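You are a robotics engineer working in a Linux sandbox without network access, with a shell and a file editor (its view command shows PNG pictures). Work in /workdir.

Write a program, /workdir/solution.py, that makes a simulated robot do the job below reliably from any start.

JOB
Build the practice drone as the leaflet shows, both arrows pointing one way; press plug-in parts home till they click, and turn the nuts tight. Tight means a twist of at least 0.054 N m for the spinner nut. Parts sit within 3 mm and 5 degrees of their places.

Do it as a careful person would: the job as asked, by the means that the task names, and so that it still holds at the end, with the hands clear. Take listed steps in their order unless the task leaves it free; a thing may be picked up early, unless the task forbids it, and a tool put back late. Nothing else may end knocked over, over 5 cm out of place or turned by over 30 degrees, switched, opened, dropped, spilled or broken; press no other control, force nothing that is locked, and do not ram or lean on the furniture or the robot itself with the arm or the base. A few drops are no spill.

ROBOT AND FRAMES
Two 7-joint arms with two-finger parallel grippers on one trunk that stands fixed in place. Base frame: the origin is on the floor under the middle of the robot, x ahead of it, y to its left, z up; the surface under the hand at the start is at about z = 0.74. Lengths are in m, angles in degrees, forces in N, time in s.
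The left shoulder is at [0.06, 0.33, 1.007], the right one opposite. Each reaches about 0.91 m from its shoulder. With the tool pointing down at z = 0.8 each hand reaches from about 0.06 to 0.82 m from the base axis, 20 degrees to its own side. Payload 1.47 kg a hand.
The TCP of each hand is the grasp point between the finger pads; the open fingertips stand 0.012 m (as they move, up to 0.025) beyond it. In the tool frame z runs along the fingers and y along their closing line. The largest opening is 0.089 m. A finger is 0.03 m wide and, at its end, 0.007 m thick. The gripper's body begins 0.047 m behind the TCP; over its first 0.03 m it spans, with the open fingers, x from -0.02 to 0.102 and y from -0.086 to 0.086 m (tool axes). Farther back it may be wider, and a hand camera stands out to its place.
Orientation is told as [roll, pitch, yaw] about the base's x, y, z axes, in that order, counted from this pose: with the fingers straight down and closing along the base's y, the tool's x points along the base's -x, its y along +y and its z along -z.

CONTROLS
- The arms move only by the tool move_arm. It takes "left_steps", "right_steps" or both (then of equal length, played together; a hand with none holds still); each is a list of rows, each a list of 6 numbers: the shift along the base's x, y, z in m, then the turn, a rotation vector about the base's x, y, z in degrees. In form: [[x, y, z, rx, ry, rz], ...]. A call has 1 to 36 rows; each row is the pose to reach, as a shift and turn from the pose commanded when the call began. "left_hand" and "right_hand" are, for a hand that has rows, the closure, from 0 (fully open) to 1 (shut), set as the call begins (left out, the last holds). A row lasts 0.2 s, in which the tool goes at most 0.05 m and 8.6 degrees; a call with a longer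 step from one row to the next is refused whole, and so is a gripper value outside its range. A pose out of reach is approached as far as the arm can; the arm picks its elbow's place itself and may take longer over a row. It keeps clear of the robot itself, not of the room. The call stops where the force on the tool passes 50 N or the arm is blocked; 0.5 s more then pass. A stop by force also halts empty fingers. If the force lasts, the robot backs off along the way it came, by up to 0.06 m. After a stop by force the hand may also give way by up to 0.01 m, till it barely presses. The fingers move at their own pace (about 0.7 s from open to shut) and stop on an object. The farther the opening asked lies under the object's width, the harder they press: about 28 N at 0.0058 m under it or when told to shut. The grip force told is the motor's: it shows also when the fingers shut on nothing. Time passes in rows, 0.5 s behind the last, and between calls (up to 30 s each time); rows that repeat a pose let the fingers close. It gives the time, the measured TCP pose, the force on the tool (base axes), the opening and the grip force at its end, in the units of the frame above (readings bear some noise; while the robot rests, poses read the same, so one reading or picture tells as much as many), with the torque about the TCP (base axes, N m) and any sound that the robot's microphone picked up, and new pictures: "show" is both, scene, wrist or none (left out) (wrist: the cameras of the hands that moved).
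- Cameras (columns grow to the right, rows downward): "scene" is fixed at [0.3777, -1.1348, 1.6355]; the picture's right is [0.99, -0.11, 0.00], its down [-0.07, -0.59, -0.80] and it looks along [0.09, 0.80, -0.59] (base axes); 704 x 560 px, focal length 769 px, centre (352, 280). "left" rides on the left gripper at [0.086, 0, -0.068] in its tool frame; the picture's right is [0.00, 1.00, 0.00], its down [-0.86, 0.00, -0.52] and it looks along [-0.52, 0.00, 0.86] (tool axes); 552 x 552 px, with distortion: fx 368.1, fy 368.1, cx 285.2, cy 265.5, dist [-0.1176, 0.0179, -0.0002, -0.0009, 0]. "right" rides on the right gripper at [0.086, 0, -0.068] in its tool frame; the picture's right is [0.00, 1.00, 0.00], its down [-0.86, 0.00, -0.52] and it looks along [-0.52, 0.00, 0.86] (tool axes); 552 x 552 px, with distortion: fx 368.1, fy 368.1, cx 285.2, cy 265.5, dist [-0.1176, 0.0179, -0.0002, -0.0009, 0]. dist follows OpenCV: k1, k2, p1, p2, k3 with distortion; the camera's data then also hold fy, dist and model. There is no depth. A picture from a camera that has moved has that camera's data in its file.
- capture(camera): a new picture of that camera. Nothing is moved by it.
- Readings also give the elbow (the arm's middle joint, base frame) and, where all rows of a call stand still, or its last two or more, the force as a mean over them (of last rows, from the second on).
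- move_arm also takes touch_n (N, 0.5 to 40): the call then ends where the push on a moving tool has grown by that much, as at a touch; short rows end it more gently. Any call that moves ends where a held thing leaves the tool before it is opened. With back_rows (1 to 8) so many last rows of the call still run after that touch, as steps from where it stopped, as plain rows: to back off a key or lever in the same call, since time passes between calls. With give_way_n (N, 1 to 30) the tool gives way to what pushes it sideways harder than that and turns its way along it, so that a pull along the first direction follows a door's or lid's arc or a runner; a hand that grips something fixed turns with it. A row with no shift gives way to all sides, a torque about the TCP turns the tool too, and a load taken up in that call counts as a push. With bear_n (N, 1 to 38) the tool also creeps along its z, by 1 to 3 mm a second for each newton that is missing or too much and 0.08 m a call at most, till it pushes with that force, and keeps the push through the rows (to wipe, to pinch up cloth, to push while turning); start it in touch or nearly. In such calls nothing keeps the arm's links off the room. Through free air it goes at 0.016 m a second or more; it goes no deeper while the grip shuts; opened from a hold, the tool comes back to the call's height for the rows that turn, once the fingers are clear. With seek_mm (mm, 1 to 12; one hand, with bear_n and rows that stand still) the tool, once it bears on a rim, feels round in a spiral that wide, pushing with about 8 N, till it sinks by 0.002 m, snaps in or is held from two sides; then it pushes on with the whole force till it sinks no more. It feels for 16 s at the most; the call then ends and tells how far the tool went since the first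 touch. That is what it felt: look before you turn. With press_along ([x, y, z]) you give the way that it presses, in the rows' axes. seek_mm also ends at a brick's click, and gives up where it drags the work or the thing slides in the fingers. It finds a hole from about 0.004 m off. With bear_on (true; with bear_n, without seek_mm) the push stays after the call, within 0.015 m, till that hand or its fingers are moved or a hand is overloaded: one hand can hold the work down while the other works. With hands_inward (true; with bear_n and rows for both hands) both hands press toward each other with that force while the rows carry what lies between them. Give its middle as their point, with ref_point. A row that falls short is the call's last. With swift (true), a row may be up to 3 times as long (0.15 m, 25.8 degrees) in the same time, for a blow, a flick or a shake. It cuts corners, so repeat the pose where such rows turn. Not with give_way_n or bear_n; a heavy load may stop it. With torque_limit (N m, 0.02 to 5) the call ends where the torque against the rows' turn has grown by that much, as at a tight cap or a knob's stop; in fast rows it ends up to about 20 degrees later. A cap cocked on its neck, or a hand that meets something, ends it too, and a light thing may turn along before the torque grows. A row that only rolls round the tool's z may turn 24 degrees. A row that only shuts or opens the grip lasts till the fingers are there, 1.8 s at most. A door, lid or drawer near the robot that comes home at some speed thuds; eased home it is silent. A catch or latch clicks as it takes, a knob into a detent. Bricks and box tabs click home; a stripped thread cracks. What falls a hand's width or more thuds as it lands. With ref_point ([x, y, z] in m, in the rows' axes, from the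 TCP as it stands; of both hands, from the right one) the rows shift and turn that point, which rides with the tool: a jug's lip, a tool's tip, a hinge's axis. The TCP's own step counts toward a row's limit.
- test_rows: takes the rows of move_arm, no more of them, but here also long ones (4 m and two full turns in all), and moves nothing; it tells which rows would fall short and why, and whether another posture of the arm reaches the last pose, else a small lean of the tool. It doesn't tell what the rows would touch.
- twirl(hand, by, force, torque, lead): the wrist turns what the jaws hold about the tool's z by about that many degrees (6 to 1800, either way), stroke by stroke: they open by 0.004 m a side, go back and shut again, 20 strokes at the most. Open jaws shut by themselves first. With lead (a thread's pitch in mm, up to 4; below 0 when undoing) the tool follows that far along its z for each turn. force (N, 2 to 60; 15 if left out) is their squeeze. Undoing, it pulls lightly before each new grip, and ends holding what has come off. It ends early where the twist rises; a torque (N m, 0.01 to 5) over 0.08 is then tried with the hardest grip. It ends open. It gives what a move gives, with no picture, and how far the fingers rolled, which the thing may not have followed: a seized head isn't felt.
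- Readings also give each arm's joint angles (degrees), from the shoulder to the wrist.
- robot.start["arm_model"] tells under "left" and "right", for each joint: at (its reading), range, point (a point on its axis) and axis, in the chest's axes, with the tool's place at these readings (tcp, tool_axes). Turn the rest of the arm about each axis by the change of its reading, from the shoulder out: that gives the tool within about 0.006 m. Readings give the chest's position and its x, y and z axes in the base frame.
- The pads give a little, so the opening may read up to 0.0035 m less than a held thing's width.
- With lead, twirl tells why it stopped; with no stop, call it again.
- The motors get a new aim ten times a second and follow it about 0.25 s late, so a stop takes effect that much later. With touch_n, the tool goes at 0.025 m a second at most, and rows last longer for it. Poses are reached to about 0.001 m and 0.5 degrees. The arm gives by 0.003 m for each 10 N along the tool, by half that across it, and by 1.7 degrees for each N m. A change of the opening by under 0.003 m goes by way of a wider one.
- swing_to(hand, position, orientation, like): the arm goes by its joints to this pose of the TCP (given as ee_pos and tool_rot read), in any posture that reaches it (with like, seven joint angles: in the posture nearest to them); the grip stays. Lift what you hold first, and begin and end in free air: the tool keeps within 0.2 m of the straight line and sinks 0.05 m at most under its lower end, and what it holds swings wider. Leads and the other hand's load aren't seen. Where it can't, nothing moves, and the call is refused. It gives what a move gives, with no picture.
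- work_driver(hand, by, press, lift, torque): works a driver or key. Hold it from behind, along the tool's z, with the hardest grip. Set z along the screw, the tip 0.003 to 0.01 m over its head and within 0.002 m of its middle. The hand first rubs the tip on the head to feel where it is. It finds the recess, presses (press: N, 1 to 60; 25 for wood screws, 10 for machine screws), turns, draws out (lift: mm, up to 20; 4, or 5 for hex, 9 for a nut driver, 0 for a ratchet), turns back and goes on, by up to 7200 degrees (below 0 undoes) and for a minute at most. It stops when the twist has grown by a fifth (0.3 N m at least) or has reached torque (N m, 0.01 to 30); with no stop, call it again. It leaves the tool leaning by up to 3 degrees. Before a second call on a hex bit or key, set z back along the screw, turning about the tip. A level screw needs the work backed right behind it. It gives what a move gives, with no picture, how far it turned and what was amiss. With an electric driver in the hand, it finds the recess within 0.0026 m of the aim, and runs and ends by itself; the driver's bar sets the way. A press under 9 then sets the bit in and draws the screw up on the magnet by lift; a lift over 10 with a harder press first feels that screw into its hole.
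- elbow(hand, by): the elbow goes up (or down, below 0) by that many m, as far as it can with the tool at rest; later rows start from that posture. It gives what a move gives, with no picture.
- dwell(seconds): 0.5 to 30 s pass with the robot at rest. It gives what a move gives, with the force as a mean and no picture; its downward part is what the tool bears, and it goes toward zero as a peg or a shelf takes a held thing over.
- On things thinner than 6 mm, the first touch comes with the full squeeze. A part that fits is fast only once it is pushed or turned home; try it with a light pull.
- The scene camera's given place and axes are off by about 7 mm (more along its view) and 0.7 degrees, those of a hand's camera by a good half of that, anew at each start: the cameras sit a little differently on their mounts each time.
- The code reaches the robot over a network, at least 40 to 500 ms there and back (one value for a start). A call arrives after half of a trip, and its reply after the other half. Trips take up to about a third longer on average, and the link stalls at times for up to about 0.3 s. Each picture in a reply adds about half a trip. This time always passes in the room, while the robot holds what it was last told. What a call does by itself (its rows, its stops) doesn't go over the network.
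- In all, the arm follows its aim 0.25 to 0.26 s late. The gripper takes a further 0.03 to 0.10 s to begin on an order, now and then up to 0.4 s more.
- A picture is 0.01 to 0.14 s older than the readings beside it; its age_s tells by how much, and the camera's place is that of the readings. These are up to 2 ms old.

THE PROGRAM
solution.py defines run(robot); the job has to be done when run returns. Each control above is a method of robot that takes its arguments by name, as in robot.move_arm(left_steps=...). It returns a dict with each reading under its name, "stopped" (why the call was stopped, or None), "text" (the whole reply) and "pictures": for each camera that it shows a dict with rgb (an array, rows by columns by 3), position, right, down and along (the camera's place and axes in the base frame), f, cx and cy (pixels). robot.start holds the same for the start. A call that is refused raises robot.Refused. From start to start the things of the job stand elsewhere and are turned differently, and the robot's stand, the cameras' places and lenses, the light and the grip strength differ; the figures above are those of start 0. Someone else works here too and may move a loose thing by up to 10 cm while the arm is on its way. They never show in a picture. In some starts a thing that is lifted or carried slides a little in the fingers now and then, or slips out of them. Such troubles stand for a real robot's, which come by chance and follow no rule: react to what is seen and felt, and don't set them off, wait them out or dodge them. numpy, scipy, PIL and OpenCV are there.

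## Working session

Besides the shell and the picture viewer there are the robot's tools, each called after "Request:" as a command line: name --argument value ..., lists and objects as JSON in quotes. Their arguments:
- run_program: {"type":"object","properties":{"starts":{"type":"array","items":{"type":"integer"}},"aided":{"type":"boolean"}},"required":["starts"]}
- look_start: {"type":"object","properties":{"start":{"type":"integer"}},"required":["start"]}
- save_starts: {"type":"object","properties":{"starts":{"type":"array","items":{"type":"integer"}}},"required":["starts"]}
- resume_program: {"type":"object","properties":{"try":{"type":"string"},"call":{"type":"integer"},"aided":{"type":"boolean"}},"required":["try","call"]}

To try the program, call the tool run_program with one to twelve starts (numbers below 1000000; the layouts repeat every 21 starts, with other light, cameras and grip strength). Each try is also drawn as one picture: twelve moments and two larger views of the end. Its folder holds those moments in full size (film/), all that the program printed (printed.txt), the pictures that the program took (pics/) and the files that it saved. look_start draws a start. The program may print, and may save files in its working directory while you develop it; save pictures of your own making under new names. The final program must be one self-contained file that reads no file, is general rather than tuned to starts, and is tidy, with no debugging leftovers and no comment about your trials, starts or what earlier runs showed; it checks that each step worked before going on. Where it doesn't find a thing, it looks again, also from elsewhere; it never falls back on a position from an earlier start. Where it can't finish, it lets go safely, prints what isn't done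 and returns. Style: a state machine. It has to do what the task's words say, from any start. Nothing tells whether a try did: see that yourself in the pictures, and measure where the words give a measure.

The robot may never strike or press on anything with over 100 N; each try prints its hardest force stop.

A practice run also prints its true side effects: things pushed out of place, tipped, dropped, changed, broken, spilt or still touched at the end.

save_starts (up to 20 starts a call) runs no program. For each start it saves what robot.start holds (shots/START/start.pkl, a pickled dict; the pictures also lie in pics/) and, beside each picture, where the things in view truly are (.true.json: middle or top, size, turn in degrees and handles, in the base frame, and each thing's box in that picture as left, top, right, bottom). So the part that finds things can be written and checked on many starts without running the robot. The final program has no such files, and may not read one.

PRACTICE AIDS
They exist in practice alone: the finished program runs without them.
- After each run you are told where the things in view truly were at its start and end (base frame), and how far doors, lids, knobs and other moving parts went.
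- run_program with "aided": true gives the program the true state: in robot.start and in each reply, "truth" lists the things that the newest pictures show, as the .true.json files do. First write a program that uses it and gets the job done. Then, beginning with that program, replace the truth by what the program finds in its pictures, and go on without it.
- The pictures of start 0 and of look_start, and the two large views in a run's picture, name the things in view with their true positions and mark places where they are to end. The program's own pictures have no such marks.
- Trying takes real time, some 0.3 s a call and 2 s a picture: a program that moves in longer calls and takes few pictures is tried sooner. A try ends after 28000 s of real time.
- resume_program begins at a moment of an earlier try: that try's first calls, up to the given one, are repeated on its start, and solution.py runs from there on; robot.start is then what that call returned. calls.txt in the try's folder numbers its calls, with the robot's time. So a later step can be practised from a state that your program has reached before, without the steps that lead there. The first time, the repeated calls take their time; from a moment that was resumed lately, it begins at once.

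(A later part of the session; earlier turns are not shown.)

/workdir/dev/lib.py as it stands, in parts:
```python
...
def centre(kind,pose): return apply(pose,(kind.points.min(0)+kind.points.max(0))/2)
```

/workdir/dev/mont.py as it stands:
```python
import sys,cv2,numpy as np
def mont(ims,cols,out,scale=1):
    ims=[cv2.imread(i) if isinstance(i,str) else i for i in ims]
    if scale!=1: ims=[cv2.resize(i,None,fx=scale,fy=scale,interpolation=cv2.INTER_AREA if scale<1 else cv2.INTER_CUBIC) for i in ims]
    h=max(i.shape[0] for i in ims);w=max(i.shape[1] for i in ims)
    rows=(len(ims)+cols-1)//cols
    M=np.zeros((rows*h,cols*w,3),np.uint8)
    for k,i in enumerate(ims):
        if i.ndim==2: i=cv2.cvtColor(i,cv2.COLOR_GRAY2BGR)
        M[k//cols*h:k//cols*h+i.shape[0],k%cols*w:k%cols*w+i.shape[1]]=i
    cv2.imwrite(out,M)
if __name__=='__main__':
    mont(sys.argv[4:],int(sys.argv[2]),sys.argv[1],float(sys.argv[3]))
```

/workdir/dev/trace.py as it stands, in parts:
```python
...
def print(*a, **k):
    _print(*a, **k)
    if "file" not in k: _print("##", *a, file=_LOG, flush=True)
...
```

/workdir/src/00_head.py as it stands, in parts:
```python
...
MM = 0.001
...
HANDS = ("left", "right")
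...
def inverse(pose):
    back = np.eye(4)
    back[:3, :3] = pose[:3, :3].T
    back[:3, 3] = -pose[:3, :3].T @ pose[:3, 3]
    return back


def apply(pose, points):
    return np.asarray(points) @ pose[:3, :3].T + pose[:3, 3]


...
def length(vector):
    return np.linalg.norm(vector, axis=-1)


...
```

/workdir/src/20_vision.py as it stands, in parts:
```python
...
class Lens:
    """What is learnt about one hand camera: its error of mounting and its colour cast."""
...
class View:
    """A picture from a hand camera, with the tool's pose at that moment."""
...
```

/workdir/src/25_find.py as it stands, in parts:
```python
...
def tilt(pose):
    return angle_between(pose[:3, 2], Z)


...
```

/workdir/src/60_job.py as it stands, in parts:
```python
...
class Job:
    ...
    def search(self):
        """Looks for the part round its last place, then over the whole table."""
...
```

```bash
cd /workdir && ls runs | tail -12 && ls runs/015* | head -60; cat dev/lib.py dev/dry.py dev/t3.py
```

```text
014_start28
014_start29
014_start30
014_start31
014_start32
014_start33
014_start34
014_start35
015_start21
015_start22
015_start31
015_start34
runs/015_start21:
calls.txt
film
film.png
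pics
printed.txt
solution.py
state_0079.pkz
state_0106.pkz
state_0132.pkz
state_0158.pkz
state_0189.pkz
state_0215.pkz
state_0239.pkz
state_0267.pkz
state_0294.pkz
state_0322.pkz
state_0348.pkz
state_0376.pkz
state_0402.pkz
state_0436.pkz
trace.txt
views.pkl

runs/015_start22:
calls.txt
film
film.png
pics
printed.txt
solution.py
state_0079.pkz
state_0106.pkz
state_0134.pkz
state_0162.pkz
state_0176.pkz
state_0191.pkz
state_0206.pkz
state_0221.pkz
state_0236.pkz
state_0251.pkz
state_0266.pkz
state_0281.pkz
trace.txt
views.pkl

runs/015_start31:
calls.txt
film
film.png
pics
printed.txt
solution.py
state_0088.pkz
state_0114.pkz
state_0138.pkz
state_0163.pkz
state_0192.pkz
state_0218.pkz
state_0243.pkz
import glob,os,sys,pickle,time,types
sys.path.insert(0,'/workdir/dev')
exec(''.join(open(f).read() for f in sorted(glob.glob('/workdir/src/*.py'))))
from mont import mont
np.set_printoptions(suppress=True,linewidth=220)
def old(files,lenses):
    out=[]
    for f in files:
        d=pickle.load(open(f,'rb'));p=d['pic'];r=d['read']
        h=d.get('hand') or ('left' if np.linalg.norm(p['position']-r['left_ee_pos'])<0.13 else 'right')
        v=View(p,lenses[h],r[h+'_grip_width']);v.hand=h;v.name=f;v.truth=r.get('truth');out.append(v)
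    return out
def draw(v,solids,pose,others=(),size=380,reach=3,pad=15):
    e=match_edges(v,solids,pose,reach,others);uv=v.project(apply(pose,e.points))
    al=np.clip(v.project(apply(pose,corners(solids))),0,552)
    c=(al.min(0)+al.max(0))/2;r=(al.max(0)-al.min(0)).max()/2+pad;k=size/2/r
    im=cv2.warpAffine(np.clip(v.rgb*v.lens.gain*1.2,0,255).astype(np.uint8)[:,:,::-1].copy(),np.array([[k,0,size/2-k*c[0]],[0,k,size/2-k*c[1]]]),(size,size),flags=cv2.INTER_CUBIC)
    m=np.full(len(uv),9.);m[e.found]=abs(misses(e,pose))
    for q,mm in zip(uv,m): cv2.circle(im,tuple(int(x) for x in np.round(((q-c)*k+size/2))),1,(0,255,0) if mm<1.1 else (0,0,255),-1)
    return im
def fitdims(make,P,groups,fixed=(),lenses=(),reaches=(6,4,3,2,2),sig=3):
    names=[k for k in P if k not in fixed];x=np.zeros(len(names)+3*len(groups)+7*len(lenses));n=len(names)
    e0=[l.error.copy() for l in lenses];P=dict(P)
    def mk(d): return make(types.SimpleNamespace(**{**P,**{k:P[k]+v*(.03 if k=='tw' else 1) for k,v in zip(names,d)}}))
    def poses(x):
        for i,l in enumerate(lenses): l.error=e0[i]+x[n+3*len(groups)+7*i:][:7]*[1,1,1,1,1,1,0]
        return [nudged(g[1],np.r_[x[n+3*i:n+3*i+2]*MM,0,0,0,x[n+3*i+2]]) for i,g in enumerate(groups)]
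    for reach in reaches:
        S=mk(x[:n]);Ps=poses(x);M=[(i,match_edges(v,S,Ps[i],reach)) for i,g in enumerate(groups) for v in g[0]]
        SS=[mk(x[:n]+.02*np.eye(n)[k]) for k in range(n)];J=[]
        D=[np.array([(lambda d:d*(length(d)<1e-4)[:,None])(T[j].points[length(s.points[:,None]-T[j].points).argmin(1)]-s.points) for T in SS])/.02 for j,s in enumerate(S)]
        for i,e in M:
            pts=e.points[e.found];nr=e.normals[e.found];A=[];B=[];DA=[];DB=[]
            for j,s in enumerate(S):
                r=cv2.convexHull(np.clip(e.view.project(apply(Ps[i],s.points)),-900,1400).astype(np.float32),returnPoints=False)[:,0];q=np.roll(r,-1)
                A.append(s.points[r]);B.append(s.points[q]);DA.append(D[j][:,r]);DB.append(D[j][:,q])
            A=np.concatenate(A);B=np.concatenate(B);DA=np.concatenate(DA,1);DB=np.concatenate(DB,1)
            f=np.clip(((pts[:,None]-A)*(B-A)).sum(2)/(length(B-A)**2+1e-15),0,1);k=length(pts[:,None]-A-f[...,None]*(B-A)).argmin(1);f=f[np.arange(len(k)),k][:,None]
            d=DA[:,k]*(1-f)+DB[:,k]*f
            J.append((((e.view.project(apply(Ps[i],pts+d*.1))-e.view.project(apply(Ps[i],pts)))*nr).sum(2)*10).T)
        J=np.concatenate(J);x0=x.copy()
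        def res(x):
            Ps=poses(x);return np.r_[np.concatenate([misses(e,Ps[i]) for i,e in M])+J@(x[:n]-x0[:n]),x/sig*.3]
        r=least_squares(res,x,loss='cauchy',f_scale=reach/4,max_nfev=12);x=r.x
    print('n',len(r.fun),'med',np.median(abs(r.fun)).round(2),'in',(abs(r.fun)<1.1).sum()/sum(len(e.points) for i,e in M))
    out={**P,**{k:round(P[k]+v*(.03 if k=='tw' else 1),2) for k,v in zip(names,x)}}
    print(' '.join(f'{k}={v}' for k,v in out.items()),x[n:].round(2))
    return mk(x[:n]),poses(x)
def tp(x,y,z,yaw): return shift([x,y,z])@turn(Z*yaw)
def survey(k):
    d=pickle.load(open(glob.glob(f'/workdir/runs/01[34]_start{k}/survey.pkl')[0],'rb'))
    L={h:Lens() for h in HANDS};vs=[]
    for v in d['views']:
        w=View(v['pic'],L[v['hand']],v['read'][v['hand']+'_grip_width']);w.hand=v['hand'];w.name=v['name'];vs.append(w)
    for h in HANDS: L[h].balance([v for v in vs if v.hand==h])
    f=f'/workdir/tmp/cal_{k}.pkl';F=None
    if os.path.exists(f):
        F,e=pickle.load(open(f,'rb'))
        for h in HANDS: L[h].error=e[h]
    return d,L,vs,F
KINDS_={'flight controller':CONTROLLER,'white canopy':CANOPY,'flight battery':BATTERY,'antenna mast':MAST,'spinner nut':NUT,'black propeller':BLACK_PROPELLER,'orange propeller':ORANGE_PROPELLER,**{f'{c} motor':m for c,m in MOTORS.items()}}
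def centre(kind,pose): return apply(pose,(kind.points.min(0)+kind.points.max(0))/2)
from lib import *
class R:
    class Refused(Exception): pass
for k in map(int,sys.argv[1:]):
    d,L,vs,F=survey(k);r=R();r.start=d['start'];job=Job(r);job.frame=F
    job.loose=[Part(KINDS_[n],p) for n,p in pickle.load(open(f'tmp/parts_{k}.pkl','rb'))]
    job.ground=Ground(vs,job.things());del vs;t0=time.time();out=f'== {k} frame {place(F)[:2].round(2)}:'
    for it in range(40):
        if not job.todo: break
        st=job.choose().__name__
        if st=='slide_frame':
            goal,b=plan_slide(job.arms,job.frame,job.ground,job.loose)
            if not b:
                s=step_between(job.frame,goal);out+=f' SLIDE{(s[:2]*1e3).round()}{s[5]:.0f}';job.frame=goal;continue
            job.slide_frame()
        p=job.make_plan();nm=job.part.kind.name.split();nm=nm[0][0]+nm[-1][:3]
        if not p: out+=f' {nm}:NOPLAN({place(job.part.pose).round(2)} {job.errand})';job.loose.remove(job.part);job.done.append(job.todo.pop(0));continue
        if job.direct: out+=f' {nm}:{p.arm.hand[0]}{p.grip.lean or ""}'+(f'(c{p.cost:.0f})' if p.cost>25 else '');job.loose.remove(job.part);job.done.append(job.todo.pop(0));job.relays=0
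        else: out+=f' {nm}:{job.errand.upper()}-{p.arm.hand[0]}{p.grip.lean or ""}{place(p.goal)[:2].round(2)}t{tilt(p.goal):.0f}';job.part.pose=p.goal if tilt(p.goal)>30 else shift(np.r_[place(p.goal)[:2],TABLE])@turn(Z*bearing(p.goal[:3,0]));job.relays+=1
    print(out,f'{time.time()-t0:.0f}s',flush=True)
from lib import *
order=['flight controller','flight battery','red motor','green motor','blue motor','yellow motor','orange propeller','antenna mast','black propeller','white canopy','spinner nut']
for k in map(int,sys.argv[1:]):
    d,L,vs,F=survey(k);f=f'tmp/parts_{k}.pkl'
    known=[Seen(FRAME.solids,F)];area=Ground(vs,known).area
    if os.path.exists(f): parts=pickle.load(open(f,'rb'));known+=[Seen(KINDS_[n].solids,p) for n,p in parts]
    else:
        parts=[]
        for name in order:
            kind=KINDS_[name];n=sum(s.kind is kind for s in LEAFLET)
            for x in find(kind,vs,known,*area,n)[:n]: parts.append((name,x.pose));known.append(Seen(kind.solids,x.pose))
        pickle.dump(parts,open(f,'wb'))
    t=time.time();g=Ground(vs,known);print(k,len(parts),[(n,round(tilt(p))) for n,p in parts if tilt(p)>1],round(time.time()-t,1))
    pickle.dump(g.__dict__,open(f'tmp/ground_{k}.pkl','wb'))
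    im=np.zeros(g.top.shape+(3,),np.uint8);im[g.top]=(120,90,60);im[g.heights>0]=(170,170,170);im[g.heights>.1]=(0,0,120);im[g.heights>.2]=(0,0,220);im[g.rough]=(0,200,255);im[relief(known)>0]=(0,255,0)
    im=np.ascontiguousarray(im.transpose(1,0,2)[::-1,::-1]);cv2.putText(im,str(k),(10,440),0,1,(255,255,255),2);cv2.imwrite(f'tmp/g{k}.png',im)
```

```bash
cd /workdir && awk '/^screw/{f=1} f{print; n++} n>16{f=0;n=0}' runs/015_start31/trace.txt | cut -c1-420 | head -60; echo ------; awk '/^screw/{f=1} f{print; n++} n>10{f=0;n=0}' runs/015_start21/trace.txt | cut -c1-420 | head -30
```

```text
screw [spinner nut] real 756
  452 945.9 r move_6  [454.6 110.1 109. ] y46.3 t3.7 F[-0.5  0.2 -0.2] w16.5 J3,7=[45. 19.]   
  453 948.7 r move_11 {'touch_n': 3} [455.  110.7 101. ] y46.3 t3.6 F[ 0.2 -0.9  1.7] w16.5 J3,7=[45. 19.] ['pop']  {'heard': 'pop'}
  454 1006.2 r twirl {'by': 900, 'force': 20, 'torque': 0.08, 'lead': 0.8} [457.9 110.3 101.1] y45.3 t4.0 F[ 0.5  0.5 -0.1] w24.7 J3,7=[23. 10.]   {'fingers rolled': 900.0, 'strokes': 7}
  455 1063.6 r twirl {'by': 900, 'force': 20, 'torque': 0.08, 'lead': 0.8} [458.9 110.1 100.9] y44.5 t4.1 F[-0.1  0.1  0. ] w24.7 J3,7=[18.  8.]   {'fingers rolled': 900.0, 'strokes': 7}
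  456 1097.7 r twirl {'by': 900, 'force': 20, 'torque': 0.08, 'lead': 0.8} [459.3 111.  100.6] y81.5 t4.5 F[-0.1  0.5 -0.4] w24.7 J3,7=[ 24. -26.]  the twist at the wrist rose to the torque asked for {'fingers rolled': 369.0, 'strokes': 5}
  457 1098.9 r move_3 {'hand': 0.73} [459.3 111.  100.6] y81.4 t4.5 F[ 0.7 -1.  -0.1] w24.7 J3,7=[ 24. -26.]   
  458 1101.6 r move_10  [459.3 111.2 150.8] y81.5 t4.5 F[ 0.  -0.4 -0.1] w24.7 J3,7=[ 25. -27.]   
check [spinner nut] real 962
  459 1102.4 r move_1 {'show': 'wrist'} [459.3 111.1 150.3] y81.5 t4.5 F[ 0.6 -0.4  0.4] w24.7 J3,7=[ 25. -27.]   
     fit/track_frame 0.85 n207 d[ 1.4 -0.   0. ][0.  0.  0.1]
     fit/seen_at_seat 0.88 n34 d[-0.   0.   1.5][0.  0.  1.9]
## Fitted: spinner nut on the red arm
choose [spinner nut] real 964
inspect [spinner nut] real 964
     plan fit direct=True left cost 6 lean 0 w16 from [639.1 -83.3   0. ] y-5.5 t0.0 to [505.2 316.   69.5] y31.1 t0.0 0.1s
  460 1105.5 r move_11  [459.7 110.5 220.5] y81.5 t4.5 F[ 0.4  0.1 -0.8] w24.7 J3,7=[ 26. -28.]   
------
screw [spinner nut] real 720
  423 897.0 r move_6  [658.3 -68.8 111.7] y30.6 t0.2 F[0.1 0.4 0.1] w15.7 J3,7=[34.  7.]   
  424 900.0 r move_11 {'touch_n': 3} [659.  -69.2 103.7] y30.6 t0.2 F[-0.9  0.1  0.6] w15.7 J3,7=[34.  7.]  stopped in row 11 (right hand): the force on the tool changed by as much as was asked; the commanded pose now lies on the row's line, as far along as the tool got {'stopped in row 11 (right hand)': "the force on the tool changed by as much as was asked; the commanded pose now lies on the row's line, as far alon
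  425 901.7 r move_3 {'bear_n': 8, 'seek_mm': 2} [660.  -68.7 103. ] y30.6 t0.2 F[-0.6 -0.3  0. ] w15.7 J3,7=[33.  7.]  stopped in row 3 (right hand): it sank and bears again, or is held from two sides; the commanded pose is now the measured one {'the right tool went since the first touch': [0.0009, 0.0006, -0.0005], 'stopped in row 3 (right hand)': 'it sank and bears again, or is held from two sides; the commanded p
  426 917.4 r twirl {'by': 900, 'force': 20, 'torque': 0.08, 'lead': 0.8} [659.3 -67.1 102.1] y-38.7 t0.3 F[-0.1 -0.3 -0.2] w15.8 J3,7=[13. 68.] ['pop'] it has come off its thread and is still held {'heard': 'pop', 'fingers rolled': 250.0, 'strokes': 3}
  427 918.8 r move_3 {'hand': 0.73} [659.3 -67.1 102.1] y-38.7 t0.3 F[0.9 0.  0.2] w24.9 J3,7=[13. 68.]   
  428 921.5 r move_10  [658.8 -67.4 153.1] y-38.7 t0.4 F[-0.5  0.8  0.1] w24.9 J3,7=[13. 67.]   
## Trying again: the nut did not get tight
recover [spinner nut] real 755
  429 922.3 r move_1  [658.7 -67.5 152.9] y-38.7 t0.3 F[-0.6 -0.5  1.1] w24.9 J3,7=[13. 67.]   
  430 923.7 r move_3 {'hand': 0.62} [658.7 -67.5 152.9] y-38.7 t0.3 F[ 0.2 -0.6 -0.2] w33.6 J3,7=[13. 67.]   
```

```bash
cd /workdir && grep -n -i "twirl" runs/015_start21/calls.txt runs/015_start31/calls.txt | cut -c1-400; grep -rn -i "pop" runs/0[01]*/printed.txt | cut -c1-300 | head -20
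```

```text
runs/015_start21/calls.txt:424:424 917.4 s twirl
runs/015_start31/calls.txt:451:451 1006.2 s twirl
runs/015_start31/calls.txt:452:452 1063.6 s twirl
runs/015_start31/calls.txt:453:453 1097.7 s twirl
runs/009_start0/printed.txt:25:  step t 215.2 [445.9 138.9 840.7] [0.0, 0.1, 180.0] F [-0.4, 1.8, 4.3] T [-0.01, 0.0, 0.0] w 0.0156 27.8 heard: pop
runs/012_start0/printed.txt:114:  up [445.7 138.2 804. ] [0.2, -0.1, 179.7] F [1.41, 0.3, 1.74] [0.01, -0.05, 0.01] 0.0278 heard: pop
```

```bash
cd /workdir && cut -c1-260 runs/009_start0/printed.txt | head -70; echo; sed -n 100,125p runs/012_start0/printed.txt | cut -c1-220
```

```text
['stopped', 'text', 'time_s', 'left_ee_pos', 'left_tool_rot', 'left_contact_force', 'left_mean force', 'left_torque', 'left_grip_width', 'left_gripper_force', 'left_joint angles', 'left_elbow', 'right_ee_pos', 'right_tool_rot', 'right_contact_force', 'right_me
swing t 168.2 ik [-26.6 -18.4   0.  130.2  -0.   68.3  63.4] 0.0 got [-26.0, -18.4, -0.5, 130.1, -0.3, 68.3, 63.6] err mm [-0.1  0.4  0.5] [ 0.1  0.  -0. ] None
swing t 169.7 ik [  6.3  -6.6   0.  132.4   0.   54.2 -83.7] 0.0 got [5.1, -6.6, 1.4, 132.5, -0.2, 54.2, -83.6] err mm [-0.5  0.8 -0.7] [-0.3 -0.   0.3] None
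swing t 175.2 ik [  -4.6   -4.3    0.   152.  -119.7   -2.7  115.8] 0.0 got [-7.0, -4.5, 2.4, 152.4, -118.0, -2.6, 114.0] err mm [-0.3  0.2 -0.2] [-0.3  0.1 -0.1] None
swing t 179.2 ik [  6.8   2.    0.  138.1   0.   39.8  96.8] 0.0 got [-2.0, 1.9, 8.7, 138.2, -0.3, 39.9, 97.0] err mm [-0.6 -0.1  0.3] [ 0.1 -0.   0. ] None
swing t 182.8 ik [  5.1  19.8   0.  111.1   1.9  69.    4.1] 0.0 got [4.7, 19.9, 0.4, 111.0, 1.6, 69.1, 4.2] err mm [ 0.  -0.1 -0.3] [-0.1  0.1  0.1] None
swing t 185.0 ik [  6.3   3.7   0.  138.8   0.   37.5   6.3] 0.0 got [5.8, 3.7, 0.5, 138.8, -0.2, 37.4, 6.6] err mm [-0.1 -0.1  0.1] [-0.1 -0.1 -0.1] None
{'name': 'spinner nut', 'centre': [0.475, -0.284, 0.759], 'size': [0.016, 0.016, 0.022], 'yaw': 132.0, 'tilt': 0, 'foot_top_z': [0.748, 0.77]}
down 0.7750 t 189.5 [ 474.6 -284.2  775.1] [0.1, 0.1, 179.9] F [0.4, 0.6, -0.1] T [0.0, 0.02, 0.04] w 0.0276 0.1 
shut t 190.7 [ 474.5 -284.   775.1] [0.1, 0.1, 179.9] F [0.1, -0.4, 0.3] T [-0.02, 0.0, 0.03] w 0.0156 28.1 
lift t 193.0 [ 474.2 -284.1  787.6] [0.1, 0.1, 179.9] F [-0.1, -0.4, -0.1] T [-0.01, 0.02, -0.03] w 0.0156 27.9 
lift t 196.0 [ 475.4 -284.1  895.2] [0.1, 0.2, 179.9] F [0.1, 1.2, -0.4] T [0.02, 0.0, 0.01] w 0.0156 27.9 
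{'name': 'spinner nut', 'centre': [0.475, -0.284, 0.879], 'size': [0.016, 0.016, 0.022], 'yaw': 133.0, 'tilt': 0, 'foot_top_z': [0.868, 0.891]}
swing t 199.3 ik [50.5 29.5  0.  87.2 -0.  63.3 50.5] 0.0 got [49.9, 29.4, 0.7, 87.2, -0.6, 63.3, 50.9] err mm [ 0.7 -0.7  0. ] [-0.1 -0.1 -0.1] None
{'name': 'spinner nut', 'centre': [0.446, 0.139, 0.89], 'size': [0.016, 0.016, 0.022], 'yaw': 133.0, 'tilt': 0, 'foot_top_z': [0.879, 0.901]}
over [446.  138.2 835. ] t 203.3 [445.9 137.8 847.7] [0.1, 0.1, 179.9] F [-0.2, -0.9, -0.7] T [-0.01, 0.04, 0.03] w 0.0156 28.0 
  step t 205.6 [445.2 138.6 846.7] [0.1, 0.1, 179.9] F [-0.2, 0.2, 0.9] T [-0.03, 0.02, 0.01] w 0.0156 28.3 
  step t 206.8 [445.6 138.6 845.6] [0.1, 0.1, 179.9] F [0.2, -0.8, -1.0] T [0.01, 0.01, 0.0] w 0.0156 27.5 
  step t 208.0 [445.4 138.3 844.7] [0.1, 0.1, 179.9] F [0.4, -0.6, 0.1] T [-0.02, 0.02, -0.02] w 0.0156 28.2 
  step t 209.2 [445.3 138.5 843.5] [0.1, 0.1, 179.9] F [0.5, -0.4, -0.4] T [-0.02, -0.02, 0.0] w 0.0156 27.8 
  step t 210.4 [445.4 138.6 843.6] [0.1, 0.1, 179.9] F [0.8, -0.4, -0.2] T [-0.01, -0.01, 0.03] w 0.0156 28.7 
  step t 211.6 [445.2 138.4 841. ] [0.2, 0.1, 180.0] F [-0.8, 0.6, -0.3] T [-0.03, 0.01, -0.01] w 0.0156 27.3 
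  step t 212.8 [446.  139.3 840.9] [0.1, 0.2, 179.9] F [1.3, 0.8, 2.0] T [0.01, -0.04, 0.0] w 0.0156 27.6 
  step t 214.0 [445.9 139.3 840.9] [0.1, 0.2, 179.9] F [1.7, 1.5, 1.9] T [0.0, -0.03, 0.01] w 0.0156 27.7 
  step t 215.2 [445.9 138.9 840.7] [0.0, 0.1, 180.0] F [-0.4, 1.8, 4.3] T [-0.01, 0.0, 0.0] w 0.0156 27.8 heard: pop
{'name': 'spinner nut', 'centre': [0.446, 0.139, 0.825], 'size': [0.016, 0.016, 0.022], 'yaw': 133.0, 'tilt': 0, 'foot_top_z': [0.814, 0.837]}
twirl t 241.7 [445.6 139.  840.4] [0.1, -0.4, -180.0] F [-0.2, -0.8, 0.2] T [-0.01, -0.04, 0.02] w 0.0249 0.0 fingers rolled: 360.0 | strokes: 4
{'name': 'spinner nut', 'centre': [0.446, 0.139, 0.826], 'size': [0.016, 0.016, 0.022], 'yaw': 135.0, 'tilt': 0, 'foot_top_z': [0.815, 0.837]} {'name': 'black propeller', 'centre': [0.446, 0.138, 0.806], 'size': [0.17, 0.018, 0.009], 'yaw': -6.0, 'tilt': 0, 'f
{'stopped': None, 'time_s': 241.7, 'fingers rolled': 360.0, 'strokes': 4, 'pictures': {}}
twirl t 270.0 [445.7 138.7 839.3] [0.3, -0.4, 179.6] F [0.4, -0.4, -0.5] T [0.0, -0.02, 0.0] w 0.0249 0.1 fingers rolled: 360.0 | strokes: 4
{'name': 'spinner nut', 'centre': [0.445, 0.138, 0.825], 'size': [0.016, 0.016, 0.022], 'yaw': 136.0, 'tilt': 0, 'foot_top_z': [0.814, 0.836]} {'name': 'black propeller', 'centre': [0.445, 0.138, 0.806], 'size': [0.17, 0.018, 0.009], 'yaw': -5.0, 'tilt': 0, 'f
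{'stopped': None, 'time_s': 270.0, 'fingers rolled': 360.0, 'strokes': 4, 'pictures': {}}
twirl t 297.4 [443.9 138.4 839.1] [-0.3, -0.2, 179.8] F [-0.6, 0.6, 0.1] T [0.02, -0.01, -0.03] w 0.0249 0.1 fingers rolled: 360.0 | strokes: 4
{'name': 'spinner nut', 'centre': [0.444, 0.138, 0.824], 'size': [0.016, 0.016, 0.022], 'yaw': 136.0, 'tilt': 0, 'foot_top_z': [0.813, 0.835]} {'name': 'black propeller', 'centre': [0.444, 0.138, 0.806], 'size': [0.17, 0.018, 0.009], 'yaw': -5.0, 'tilt': 0, 'f
{'stopped': None, 'time_s': 297.4, 'fingers rolled': 360.0, 'strokes': 4, 'pictures': {}}
twirl t 325.0 [443.9 137.5 839. ] [0.0, -0.2, 179.6] F [-0.4, 0.0, 0.6] T [-0.01, -0.01, 0.04] w 0.0249 0.1 fingers rolled: 360.0 | strokes: 4
{'name': 'spinner nut', 'centre': [0.444, 0.138, 0.823], 'size': [0.016, 0.016, 0.022], 'yaw': 137.0, 'tilt': 0, 'foot_top_z': [0.812, 0.835]} {'name': 'black propeller', 'centre': [0.444, 0.138, 0.806], 'size': [0.17, 0.018, 0.009], 'yaw': -5.0, 'tilt': 0, 'f
{'stopped': None, 'time_s': 325.0, 'fingers rolled': 360.0, 'strokes': 4, 'pictures': {}}
twirl t 353.0 [443.8 137.6 838.5] [-0.5, -0.6, 179.1] F [-0.9, -0.1, 0.2] T [0.0, -0.03, 0.0] w 0.0249 0.0 fingers rolled: 360.0 | strokes: 4
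{'name': 'spinner nut', 'centre': [0.444, 0.138, 0.823], 'size': [0.016, 0.016, 0.022], 'yaw': 137.0, 'tilt': 0, 'foot_top_z': [0.811, 0.834]} {'name': 'black propeller', 'centre': [0.443, 0.138, 0.806], 'size': [0.17, 0.018, 0.009], 'yaw': -5.0, 'tilt': 0, 'f
{'stopped': None, 'time_s': 353.0, 'fingers rolled': 360.0, 'strokes': 4, 'pictures': {}}
twirl t 386.4 [444.  137.6 838.4] [-0.1, -0.6, 178.1] F [0.2, 0.8, -0.3] T [0.01, -0.01, -0.01] w 0.0249 0.0 fingers rolled: 314.0 | strokes: 5 | stopped: the twist at the wrist rose to the torque asked for
{'name': 'spinner nut', 'centre': [0.443, 0.138, 0.822], 'size': [0.016, 0.016, 0.022], 'yaw': 135.0, 'tilt': 0, 'foot_top_z': [0.811, 0.833]} {'name': 'black propeller', 'centre': [0.443, 0.137, 0.806], 'size': [0.17, 0.018, 0.009], 'yaw': -3.0, 'tilt': 0, 'f
{'stopped': 'the twist at the wrist rose to the torque asked for', 'time_s': 386.4, 'fingers rolled': 314.0, 'strokes': 5, 'pictures': {}}
205.4672498703003

  down [445.7 138.2 804.2] [0.2, -0.3, 179.7] F [-2.62, 1.84, 9.18] [0.05, 0.1, -0.01] 0.0278 
  down [445.7 138.2 804.2] [0.2, -0.3, 179.7] F [-3.44, 2.53, 11.94] [0.08, 0.15, -0.02] 0.0278 
  down [445.8 138.2 804.2] [0.2, -0.3, 179.7] F [-4.73, 3.08, 13.96] [0.07, 0.18, 0.02] 0.0278 
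  down [445.8 138.1 804.2] [0.2, -0.3, 179.7] F [-5.56, 3.69, 16.18] [0.11, 0.2, 0.0] 0.0278 
  down [445.9 138.1 804.2] [0.2, -0.3, 179.7] F [-5.34, 3.48, 16.09] [0.09, 0.2, -0.02] 0.0278 
  down [446.  138.  804.2] [0.2, -0.3, 179.7] F [-6.08, 3.77, 18.52] [0.11, 0.18, -0.01] 0.0278 
  down [446.1 138.  804.1] [0.2, -0.2, 179.7] F [-7.55, 4.53, 20.43] [0.14, 0.17, -0.01] 0.0278 
  up [446.1 138.  804.1] [0.2, -0.2, 179.7] F [-6.61, 2.39, 18.06] [0.13, 0.17, 0.04] 0.0278 
  up [446.1 138.2 804.1] [0.2, -0.2, 179.7] F [-5.51, 2.01, 16.0] [0.13, 0.09, 0.04] 0.0278 
  up [446.2 138.1 804.1] [0.2, -0.2, 179.7] F [-4.69, 2.81, 13.81] [0.13, 0.12, -0.05] 0.0278 
  up [446.2 138.1 804.1] [0.2, -0.2, 179.7] F [-2.69, 2.05, 9.73] [0.09, 0.04, -0.01] 0.0278 
  up [446.2 138.1 804.1] [0.2, -0.2, 179.7] F [-1.68, 1.56, 7.37] [0.06, 0.01, -0.05] 0.0278 
  up [446.2 138.1 804.1] [0.2, -0.2, 179.7] F [-1.17, 1.28, 5.17] [0.07, -0.01, 0.01] 0.0278 
  up [446.2 138.1 804.1] [0.2, -0.2, 179.7] F [-1.18, 1.37, 4.96] [0.06, 0.02, 0.03] 0.0278 
  up [445.7 138.2 804. ] [0.2, -0.1, 179.7] F [1.41, 0.3, 1.74] [0.01, -0.05, 0.01] 0.0278 heard: pop
  up [445.6 138.2 804. ] [0.2, -0.2, 179.7] F [0.68, -0.26, 0.47] [0.0, 0.01, 0.0] 0.0278 
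  down [445.6 138.2 804. ] [0.3, -0.2, 179.7] F [0.06, -0.06, 0.17] [0.02, 0.0, -0.01] 0.0278 
  down [445.7 138.2 804. ] [0.3, -0.2, 179.7] F [-0.29, 0.15, 0.04] [0.01, -0.02, 0.02] 0.0278 
  down [445.8 138.1 803.9] [0.2, -0.2, 179.7] F [-0.36, -0.01, 2.33] [0.03, -0.01, 0.01] 0.0278 
  down [445.8 138.1 803.9] [0.2, -0.2, 179.7] F [0.03, 0.35, 2.6] [0.03, -0.02, 0.01] 0.0278 
  down [445.9 138.1 804.1] [0.2, -0.2, 179.7] F [-1.46, 0.77, 5.38] [0.03, 0.05, -0.02] 0.0278 heard: snap
 yaw [445.9 138.1 804.1] [0.1, -0.1, 179.9] F [0.63, 0.61, 4.37] [0.03, 0.05, -0.23] 0.0278 
 yaw [445.9 138.1 804.1] [0.1, 0.1, -179.2] F [-0.53, 1.41, 6.1] [0.07, 0.04, -0.31] 0.0278 
 yaw [445.9 138.  804.1] [0.1, 0.3, -178.3] F [-0.07, 1.14, 3.6] [0.05, -0.01, -0.3] 0.0278 
 yaw [445.8 137.9 804. ] [0.0, 0.2, -177.0] F [0.35, 0.83, 4.06] [0.07, 0.03, -0.27] 0.0278 
 yaw [445.7 137.8 804. ] [0.0, 0.3, -176.1] F [0.19, 0.79, 3.67] [0.04, 0.02, -0.29] 0.0278 
```

```bash
cd /workdir && cat > dev/u1.py <<'EOF'
from lib import *
def stream(run):
    f=open(f'/workdir/runs/{run}/views.pkl','rb')
    while True:
        try: yield pickle.load(f)
        except EOFError: return
if __name__=='__main__':
    run=sys.argv[1];lo,hi=int(sys.argv[2]),int(sys.argv[3]);pat=sys.argv[4]
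    for d in stream(run):
        if lo<=d['n']<=hi:
            t=d['truth']
            items=t if isinstance(t,list) else t
            print(d['n'],[x for x in items if re.search(pat,str(x))][:6] if isinstance(t,list) else str(t)[:600])
EOF
OMP_NUM_THREADS=1 python dev/u1.py 015_start31 445 460 'nut|red' | cut -c1-1500
```

```text
446 [{'name': 'red motor', 'centre': [0.453, 0.11, 0.794], 'size': [0.028, 0.028, 0.046], 'yaw': 16.0, 'tilt': 0, 'foot_top_z': [0.771, 0.817]}, {'name': 'spinner nut', 'centre': [0.573, -0.275, 0.751], 'size': [0.016, 0.016, 0.022], 'yaw': -12.0, 'tilt': 0, 'foot_top_z': [0.74, 0.762]}, {'name': 'spinner nut', 'centre': [0.361, -0.169, 0.782], 'size': [0.016, 0.016, 0.022], 'yaw': 154.0, 'tilt': 0, 'foot_top_z': [0.771, 0.793]}, {'name': 'spinner nut', 'centre': [0.64, -0.083, 0.751], 'size': [0.016, 0.016, 0.022], 'yaw': -91.0, 'tilt': 0, 'foot_top_z': [0.74, 0.762]}, {'name': 'spinner nut', 'centre': [0.605, -0.146, 0.751], 'size': [0.016, 0.016, 0.022], 'yaw': -131.0, 'tilt': 0, 'foot_top_z': [0.74, 0.762]}]
449 [{'name': 'red motor', 'centre': [0.453, 0.11, 0.794], 'size': [0.028, 0.028, 0.046], 'yaw': 16.0, 'tilt': 0, 'foot_top_z': [0.771, 0.817]}, {'name': 'spinner nut', 'centre': [0.573, -0.275, 0.751], 'size': [0.016, 0.016, 0.022], 'yaw': -12.0, 'tilt': 0, 'foot_top_z': [0.74, 0.762]}, {'name': 'spinner nut', 'centre': [0.454, 0.111, 0.853], 'size': [0.016, 0.016, 0.022], 'yaw': -163.0, 'tilt': 0, 'foot_top_z': [0.842, 0.864]}, {'name': 'spinner nut', 'centre': [0.64, -0.083, 0.751], 'size': [0.016, 0.016, 0.022], 'yaw': -91.0, 'tilt': 0, 'foot_top_z': [0.74, 0.762]}, {'name': 'spinner nut', 'centre': [0.605, -0.146, 0.751], 'size': [0.016, 0.016, 0.022], 'yaw': -131.0, 'tilt': 0, 'foot_top_z': [0.74, 0.762]}]
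451 [{'name': 'red motor', 'centre': [0.453, 0.11, 0.794], 'size': [0.028, 0.028, 0.046], 'yaw': 16.0, 'tilt': 0, 'foot_top_z': [0.771, 0.817]}, {'name': 'spinner nut', 'centre': [0.573, -0.275, 0.751], 'size': [0.016, 0.016, 0.022], 'yaw': -12.0, 'tilt': 0, 'foot_top_z': [0.74, 0.762]}, {'name': 'spinner nut', 'centre': [0.454, 0.111, 0.853], 'size': [0.016, 0.016, 0.022], 'yaw': -163.0, 'tilt': 4, 'foot_top_z': [0.841, 0.865]}, {'name': 'spinner nut', 'centre': [0.64, -0.083, 0.751], 'size': [0.016, 0.016, 0.022], 'yaw': -91.0, 'tilt': 0, 'foot_top_z': [0.74, 0.762]}, {'name': 'spinner nut', 'centre': [0.605, -0.146, 0.751], 'size': [0.016, 0.016, 0.022], 'yaw': -131.0, 'tilt': 0, 'foot_top_z': [0.74, 0.762]}]
459 [{'name': 'red motor', 'centre': [0.455, 0.11, 0.795], 'size': [0.028, 0.028, 0.046], 'yaw': 14.0, 'tilt': 0, 'foot_top_z': [0.772, 0.818]}, {'name': 'spinner nut', 'centre': [0.573, -0.275, 0.751], 'size': [0.016, 0.016, 0.022], 'yaw': -12.0, 'tilt': 0, 'foot_top_z': [0.74, 0.762]}, {'name': 'spinner nut', 'centre': [0.455, 0.11, 0.822], 'size': [0.016, 0.016, 0.022], 'yaw': -165.0, 'tilt': 0, 'foot_top_z': [0.811, 0.833]}, {'name': 'spinner nut', 'centre': [0.64, -0.083, 0.751], 'size': [0.016, 0.016, 0.022], 'yaw': -91.0, 'tilt': 0, 'foot_top_z': [0.74, 0.762]}, {'name': 'spinner nut', 'centre': [0.605, -0.146, 0.751], 'size': [0.016, 0.016, 0.022], 'yaw': -131.0, 'tilt': 0, 'foot_top_z': [0.74, 0.762]}]
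```

```bash
cd /workdir && cat > dev/u2.py <<'EOF'
from u1 import *
INV={v.name:k for k,v in KINDS_.items()}
def mkview(d):
    st=d['state'];L=Lens();L.error,L.gain=st['arms'][HANDS.index(d['hand'])][:2]
    p=dict(d['pic']);p['rgb']=cv2.imdecode(p['rgb'],1);return View(p,L,d['opening'])
if __name__=='__main__':
  for run in sys.argv[1:]:
    print(run)
    for d in stream(run):
        st=d['state']
        if st['held'] is None: continue
        v=mkview(d);name=st['loose'][st['part']][0];kind=KINDS_[INV[name]]
        c=centre(kind,v.tool@st['held'])
        ts=[t for t in d['truth'] if t['name']==INV[name]]
        if not ts: print(d['n'],name,'not seen');continue
        t=min(ts,key=lambda t:length(t['centre']-c))
        e=(apply(inverse(v.tool),t['centre'])-apply(inverse(v.tool),c))/MM
        if length(e)>1.3 or abs(t['tilt']-tilt(v.tool@st['held']))>1.5: print(' ',d['n'],name,e.round(1),'tilt',t['tilt'],round(tilt(v.tool@st['held']),1),'w',round(d['opening']/MM,1))
EOF
OMP_NUM_THREADS=1 python dev/u2.py 015_start21 015_start22 015_start31 015_start34; grep -n -B14 "shifted" runs/015_start34/trace.txt | head -40 | cut -c1-200
```

```text
015_start21
  100 flight controller [-0.6  1.1  0.8] tilt 1 0.1 w 35.9
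  121 canopy [ 1.2  0.8 -0.8] tilt 0 0.3 w 48.3
  175 red motor [-1.2  1.   0.7] tilt 0 0.4 w 27.8
  180 red motor [ 0.8 -0.3  1.6] tilt 0 1.0 w 27.4
  182 red motor [ 3.9  0.2 -3.2] tilt 3 0.1 w 27.4
  258 yellow motor [ 1.2  0.6 -0.6] tilt 0 0.1 w 27.6
  260 yellow motor [ 0.5  0.7 -1.1] tilt 0 0.0 w 27.6
283 antenna mast not seen
288 antenna mast not seen
  369 orange propeller [ 0.3  0.  -1.3] tilt 0 0.2 w 16.0
015_start22
  155 battery [-0.7 -0.6  1.4] tilt 0 0.1 w 34.7
015_start31
  108 flight controller [-0.4  0.2  0.2] tilt 0 1.8 w 36.0
  182 red motor [ 4.2  0.5 -2.5] tilt 90 90.2 w 27.9
  188 red motor [ 0.4  0.9 -2. ] tilt 0 3.3 w 27.9
  212 red motor [-0.6  1.2 -0.3] tilt 0 0.3 w 27.5
  285 yellow motor [-0.8 -0.1 -0.9] tilt 3 0.0 w 27.9
  290 yellow motor [ 0.   0.8 -0.3] tilt 3 0.2 w 27.9
310 antenna mast not seen
314 antenna mast not seen
  342 black propeller [-0.3  0.4  0.2] tilt 4 0.3 w 16.2
  420 orange propeller [ 0.6  0.9 -1.1] tilt 1 0.1 w 15.8
  446 spinner nut [ 2.2  0.1 -0.3] tilt 0 0.3 w 16.5
  449 spinner nut [ 1.9  0.8 -0.5] tilt 0 0.0 w 16.5
  451 spinner nut [1.1 1.1 0.1] tilt 4 0.1 w 16.5
015_start34
  224 canopy [ 0.7 -1.1 -1.2] tilt 0 0.3 w 58.2
  228 canopy [ 0.9 -0.1 -1. ] tilt 0 0.2 w 58.2
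  230 canopy [-0.  -0.   0.5] tilt 0 2.0 w 58.2
  234 canopy [-1.4 -0.6  4.2] tilt 3 0.3 w 58.2
  338 green motor [0.3 0.1 3.7] tilt 0 0.2 w 27.8
418 antenna mast not seen
423 antenna mast not seen
167-     fit/grasp 0.99 n269 d[ 0.2 -0.1  0. ][-0. -0.  0.]
168-  121 260.2 r move_8  [ 608.4 -314.4   60.7] y-29.0 t0.6 F[ 0.2  0.  -0.7] w58.5 J3,7=[37. 48.]   
169-carry [canopy] real 246
170-  122 261.1 r move_1 {'show': 'wrist'} [ 607.7 -314.3   60.9] y-29.0 t0.6 F[ 0.6 -0.7 -0.2] w58.5 J3,7=[37. 48.]   
171-     fit/track_held 0.92 n269 d[ 0.1 -0.   0. ][-0. -0.  0.]
172-     fit/track_held 0.92 n268 d[ 0.   0.1 -0.3][ 0.  -0.5 -0.1]
173-  123 263.8 r move_9  [ 608.2 -314.   103.8] y-29.0 t0.6 F[ 0.5  0.5 -0.1] w58.5 J3,7=[39. 46.]   
174-  124 268.5 r move_20  [566.4 -30.1 102.4] y32.6 t0.4 F[ 0.1 -0.1 -0.5] w58.5 J3,7=[50. 20.]   
175-  125 270.2 r move_5  [568.3 -30.6  90.1] y32.5 t0.4 F[-0.9  0.1 -0.4] w58.5 J3,7=[49. 20.]   
176-line_up [canopy] real 254
177-  126 271.1 r move_1 {'show': 'wrist'} [568.3 -30.6  90.5] y32.5 t0.4 F[ 0.6 -0.7  0.5] w58.5 J3,7=[49. 20.]   
178-     fit/track_held 0.98 n269 d[0. 0. 0.][-0.  0.  0.]
179-     fit/track_held 0.95 n272 d[-0.3  0.  -0. ][-0.4  1.4 -0.2]
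180-     fit/track_frame 0.76 n653 d[-0.   0.1  0. ][ 0.   0.  -0.1]
181:## Trying again: the canopy has shifted in the fingers
--
227-     fit/grasp 0.86 n267 d[-0.8 -0.5  0. ][ 0.  -0.   0.1]
228-  155 334.8 r move_8  [ 704.9 -124.5   59.8] y31.8 t0.4 F[-0.1  0.6 -0.8] w58.4 J3,7=[44.  4.]   
229-carry [canopy] real 294
230-  156 335.7 r move_1 {'show': 'wrist'} [ 704.9 -124.5   59.9] y31.7 t0.4 F[ 0.2 -0.4 -0.1] w58.4 J3,7=[44.  4.]   
231-     fit/track_held 0.86 n267 d[0. 0. 0.][-0.  0.  0.]
232-     fit/track_held 0.95 n274 d[-0.2  0.1  0.7][-0.9  2.  -0.2]
233-  157 338.4 r move_9  [ 705.4 -125.5  103.4] y31.8 t0.4 F[ 0.1  0.5 -0.4] w58.4 J3,7=[45.  3.]   
234-  158 342.3 r move_16  [567.7 -30.7 103.5] y32.9 t0.3 F[-0.4  0.3  0.2] w58.4 J3,7=[52. 20.]   
235-  159 344.0 r move_5  [568.1 -30.8  90.2] y32.9 t0.3 F[-0.1  0.2 -0.2] w58.4 J3,7=[52. 21.]   
236-line_up [canopy] real 301
237-  160 344.9 r move_1 {'show': 'wrist'} [568.2 -30.8  90.5] y32.9 t0.3 F[-0.9 -0.1 -0.6] w58.4 J3,7=[52. 21.]   
238-     fit/track_held 0.86 n267 d[0. 0. 0.][-0. -0. -0.]
239-     fit/track_held 0.96 n273 d[-0.2  0.1  0.7][-1.   2.2 -0.3]
240-     fit/track_frame 0.76 n663 d[ 0.2 -0.   0. ][ 0.   0.  -0.1]
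241:## Trying again: the canopy has shifted in the fingers
--
287-     fit/grasp 0.94 n267 d[1.1 0.2 0. ][ 0.  -0.  -0.3]
288-  189 406.9 r move_8  [ 707.4 -124.1   61.3] y3.2 t0.4 F[-0.3  0.3 -0.8] w58.5 J3,7=[40. 30.]   
289-carry [canopy] real 346
290-  190 407.9 r move_1 {'show': 'wrist'} [ 707.3 -124.2   60.9] y3.2 t0.4 F[-0.6  0.  -0.7] w58.5 J3,7=[40. 30.]   
291-     fit/track_held 0.95 n267 d[0. 0. 0.][-0. -0.  0.]
292-     fit/track_held 0.96 n273 d[-0.6 -0.1 -0.4][-0.1  1.4  0.1]
293-  191 410.6 r move_9  [ 707.4 -125.   104.1] y3.2 t0.4 F[-0.1 -0.8 -0.1] w58.5 J3,7=[40. 29.]   
294-  192 414.5 r move_16  [566.4 -30.3 104.2] y32.7 t0.1 F[0.1 0.3 0.2] w58.5 J3,7=[51. 20.]   
```

```bash
cd /workdir && grep -n -A32 "^  331 " runs/015_start34/trace.txt | cut -c1-190; grep -n -A24 "^  222 " runs/015_start34/trace.txt | cut -c1-190
```

```text
541:  331 715.9 l move_1 {'show': 'wrist'} [543.  311.4  35.1] y-4.6 t0.3 F[-0.1 -0.4  0.3] w27.8 J3,7=[23.  8.]   
542-     fit/grasp 0.84 n120 d[-1.2  0.1  0. ][0. 0. 0.]
543-  332 718.4 l move_8  [542.4 310.9  67.7] y-4.6 t0.3 F[0.2 0.1 0.3] w27.8 J3,7=[25.  6.]   
544-carry [green motor] real 557
545-  333 719.2 l move_1 {'show': 'wrist'} [542.4 310.9  67.4] y-4.6 t0.3 F[-0.1  0.2 -0.3] w27.8 J3,7=[25.  6.]   
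546-     fit/track_held 0.87 n120 d[0. 0. 0.][-0. -0.  0.]
547-     fit/track_held 0.88 n120 d[ 0.2 -0.  -0. ][-0.1 -0.5  0.1]
548-  334 722.1 l move_10  [542.6 310.7 113.7] y-4.7 t0.3 F[ 0.1 -0.7 -0.8] w27.8 J3,7=[26.  3.]   
549-  335 726.8 l move_20  [ 510.5 -111.3  115.6] y-26.0 t0.2 F[ 0.  -0.1 -0.9] w27.8 J3,7=[33. 32.]   
550-  336 728.5 l move_5  [ 509.  -137.6  113.5] y-27.5 t0.2 F[ 0.4 -0.1 -0.6] w27.8 J3,7=[32. 32.]   
551-  337 730.1 l move_5  [ 509.4 -137.7   98.4] y-27.5 t0.2 F[ 0.8 -0.8  0. ] w27.8 J3,7=[32. 32.]   
552-line_up [green motor] real 564
553-  338 731.0 l move_1 {'show': 'wrist'} [ 509.9 -137.6   98.3] y-27.4 t0.1 F[ 0.2 -0.4 -0.1] w27.8 J3,7=[32. 32.]   
554-     fit/track_held 0.35 n120 d[ 0. -0.  0.][ 0. -0. -0.]
555-     fit/track_held 0.93 n119 d[ 0.1 -0.1 -4.2][-0.3 -0.2 -0. ]
556-     fit/track_frame 0.94 n301 d[-0. -0.  0.][0.  0.  0.1]
557-  339 732.4 l move_2  [ 512.8 -138.1  103.3] y-27.4 t0.4 F[-0.3  1.5 -0.6] w27.8 J3,7=[32. 31.]   
558-  340 733.2 l move_1 {'show': 'wrist'} [ 512.6 -138.1  103.4] y-27.4 t0.4 F[-0.4 -0.6 -0.4] w27.8 J3,7=[32. 31.]   
559-     fit/track_held 0.91 n119 d[-0.  0.  0.][ 0. -0. -0.]
560-     fit/track_held 0.90 n120 d[-0.1 -0.  -0.1][-0.1 -0.1 -0.3]
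561-     fit/track_frame 0.93 n301 d[-0.1  0.1  0. ][ 0.  0. -0.]
562-insert [green motor] real 568
563-  341 735.0 l move_4  [ 511.4 -138.7   91.7] y-27.5 t0.7 F[-0.5 -0.1 -0.1] w27.8 J3,7=[31. 32.]   
564-  342 739.0 l move_17 {'touch_n': 7} [ 511.6 -138.4   74.4] y-27.4 t0.7 F[ 0.2 -0.1 -0.1] w27.8 J3,7=[30. 32.]  stopped in row 17 (left hand): the force on the tool changed by as much as
565-  343 741.2 l move_3 {'bear_n': 12, 'seek_mm': 3} [ 511.6 -138.3   70.4] y-27.4 t0.8 F[-0.1  0.6  0.4] w27.8 J3,7=[30. 32.] ['snap'] stopped in row 3 (left hand): it sank and bears again
566-  344 742.1 l move_1  [ 511.6 -138.3   70.4] y-27.4 t0.8 F[ 0.2 -1.6  0.6] w27.8 J3,7=[30. 32.]   
567-  345 743.6 l move_3 {'hand': 0.59} [ 511.6 -138.3   70.4] y-27.4 t0.8 F[0.4 0.8 0.3] w36.3 J3,7=[30. 32.]   
568-  346 746.2 l move_10  [ 511.8 -138.5  120.2] y-27.4 t0.7 F[-1.1  0.3  0.5] w36.3 J3,7=[31. 31.]   
569-check [green motor] real 578
570-  347 747.1 l move_1 {'show': 'wrist'} [ 511.7 -138.4  119.8] y-27.4 t0.8 F[ 0.2 -0.6  0. ] w36.3 J3,7=[31. 31.]   
571-     fit/track_frame 0.94 n297 d[-0.  -0.3  0. ][0.  0.  0.1]
572-     fit/seen_at_seat 0.89 n110 d[ 0.   0.1 -0.1][ 0.   0.  -0.2]
573-## Fitted: green motor on the green arm
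346:  222 476.8 r move_1 {'show': 'wrist'} [ 705.6 -126.1   27.6] y2.5 t0.4 F[-0.4 -0.2 -0.3] w58.2 J3,7=[37. 31.]   
347-     fit/grasp 0.81 n268 d[-0.8  0.   0. ][ 0.  -0.  -0.3]
348-  223 479.3 r move_8  [ 706.  -126.6   59.7] y2.5 t0.4 F[ 0.4  0.4 -0.4] w58.2 J3,7=[39. 31.]   
349-carry [canopy] real 399
350-  224 480.2 r move_1 {'show': 'wrist'} [ 706.  -126.6   59.5] y2.5 t0.4 F[-0.9 -0.2  0.6] w58.2 J3,7=[39. 31.]   
351-     fit/track_held 0.82 n268 d[0. 0. 0.][-0.  0.  0.]
352-     fit/track_held 0.96 n273 d[0.5 0.  1.3][-0.2  1.5  0. ]
353-  225 482.8 r move_9  [ 705.8 -125.6  103.4] y2.5 t0.4 F[-0.5 -0.4 -0.2] w58.2 J3,7=[40. 30.]   
354-  226 486.7 r move_16  [567.3 -29.9 103.3] y32.7 t0.2 F[-0.8 -0.6 -0.5] w58.2 J3,7=[51. 20.]   
355-  227 488.4 r move_5  [567.9 -29.7  90.2] y32.7 t0.2 F[-0.9 -0.2 -1.1] w58.2 J3,7=[50. 20.]   
356-line_up [canopy] real 410
357-  228 489.3 r move_1 {'show': 'wrist'} [567.9 -29.7  90.2] y32.7 t0.2 F[0.  0.1 0.2] w58.2 J3,7=[50. 20.]   
358-     fit/track_held 0.79 n268 d[0.1 0.  0. ][0. 0. 0.]
359-     fit/track_held 0.96 n274 d[0.4 0.3 1.4][-1.   1.6 -0.1]
360-     fit/track_frame 0.69 n665 d[0.1 0.3 0. ][ 0.   0.  -0.1]
361-## Trying again: the canopy has shifted in the fingers
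362-recover [canopy] real 412
363-  229 490.5 r move_1  [567.9 -29.7  90.2] y32.7 t0.2 F[-0.5 -0.6 -1. ] w58.2 J3,7=[50. 20.]   
364-put_back [canopy] real 412
365-carry [canopy] real 413
366-  230 491.5 r move_1 {'show': 'wrist'} [567.9 -29.7  90.2] y32.7 t0.2 F[-0.3  0.  -0.5] w58.2 J3,7=[50. 20.]   
367-     fit/track_held 0.95 n274 d[0. 0. 0.][-0.  0. -0.]
368-     fit/track_held 0.96 n274 d[-0. -0. -0.][-0.   0.1 -0. ]
369-  231 493.4 r move_5  [567.9 -30.5 102.2] y32.7 t0.2 F[ 0.2  0.5 -0.4] w58.2 J3,7=[51. 20.]   
370-  232 497.3 r move_16  [ 706.3 -125.6  102.8] y2.8 t1.7 F[ 0.7 -0.8  0.2] w58.2 J3,7=[40. 30.]   
```

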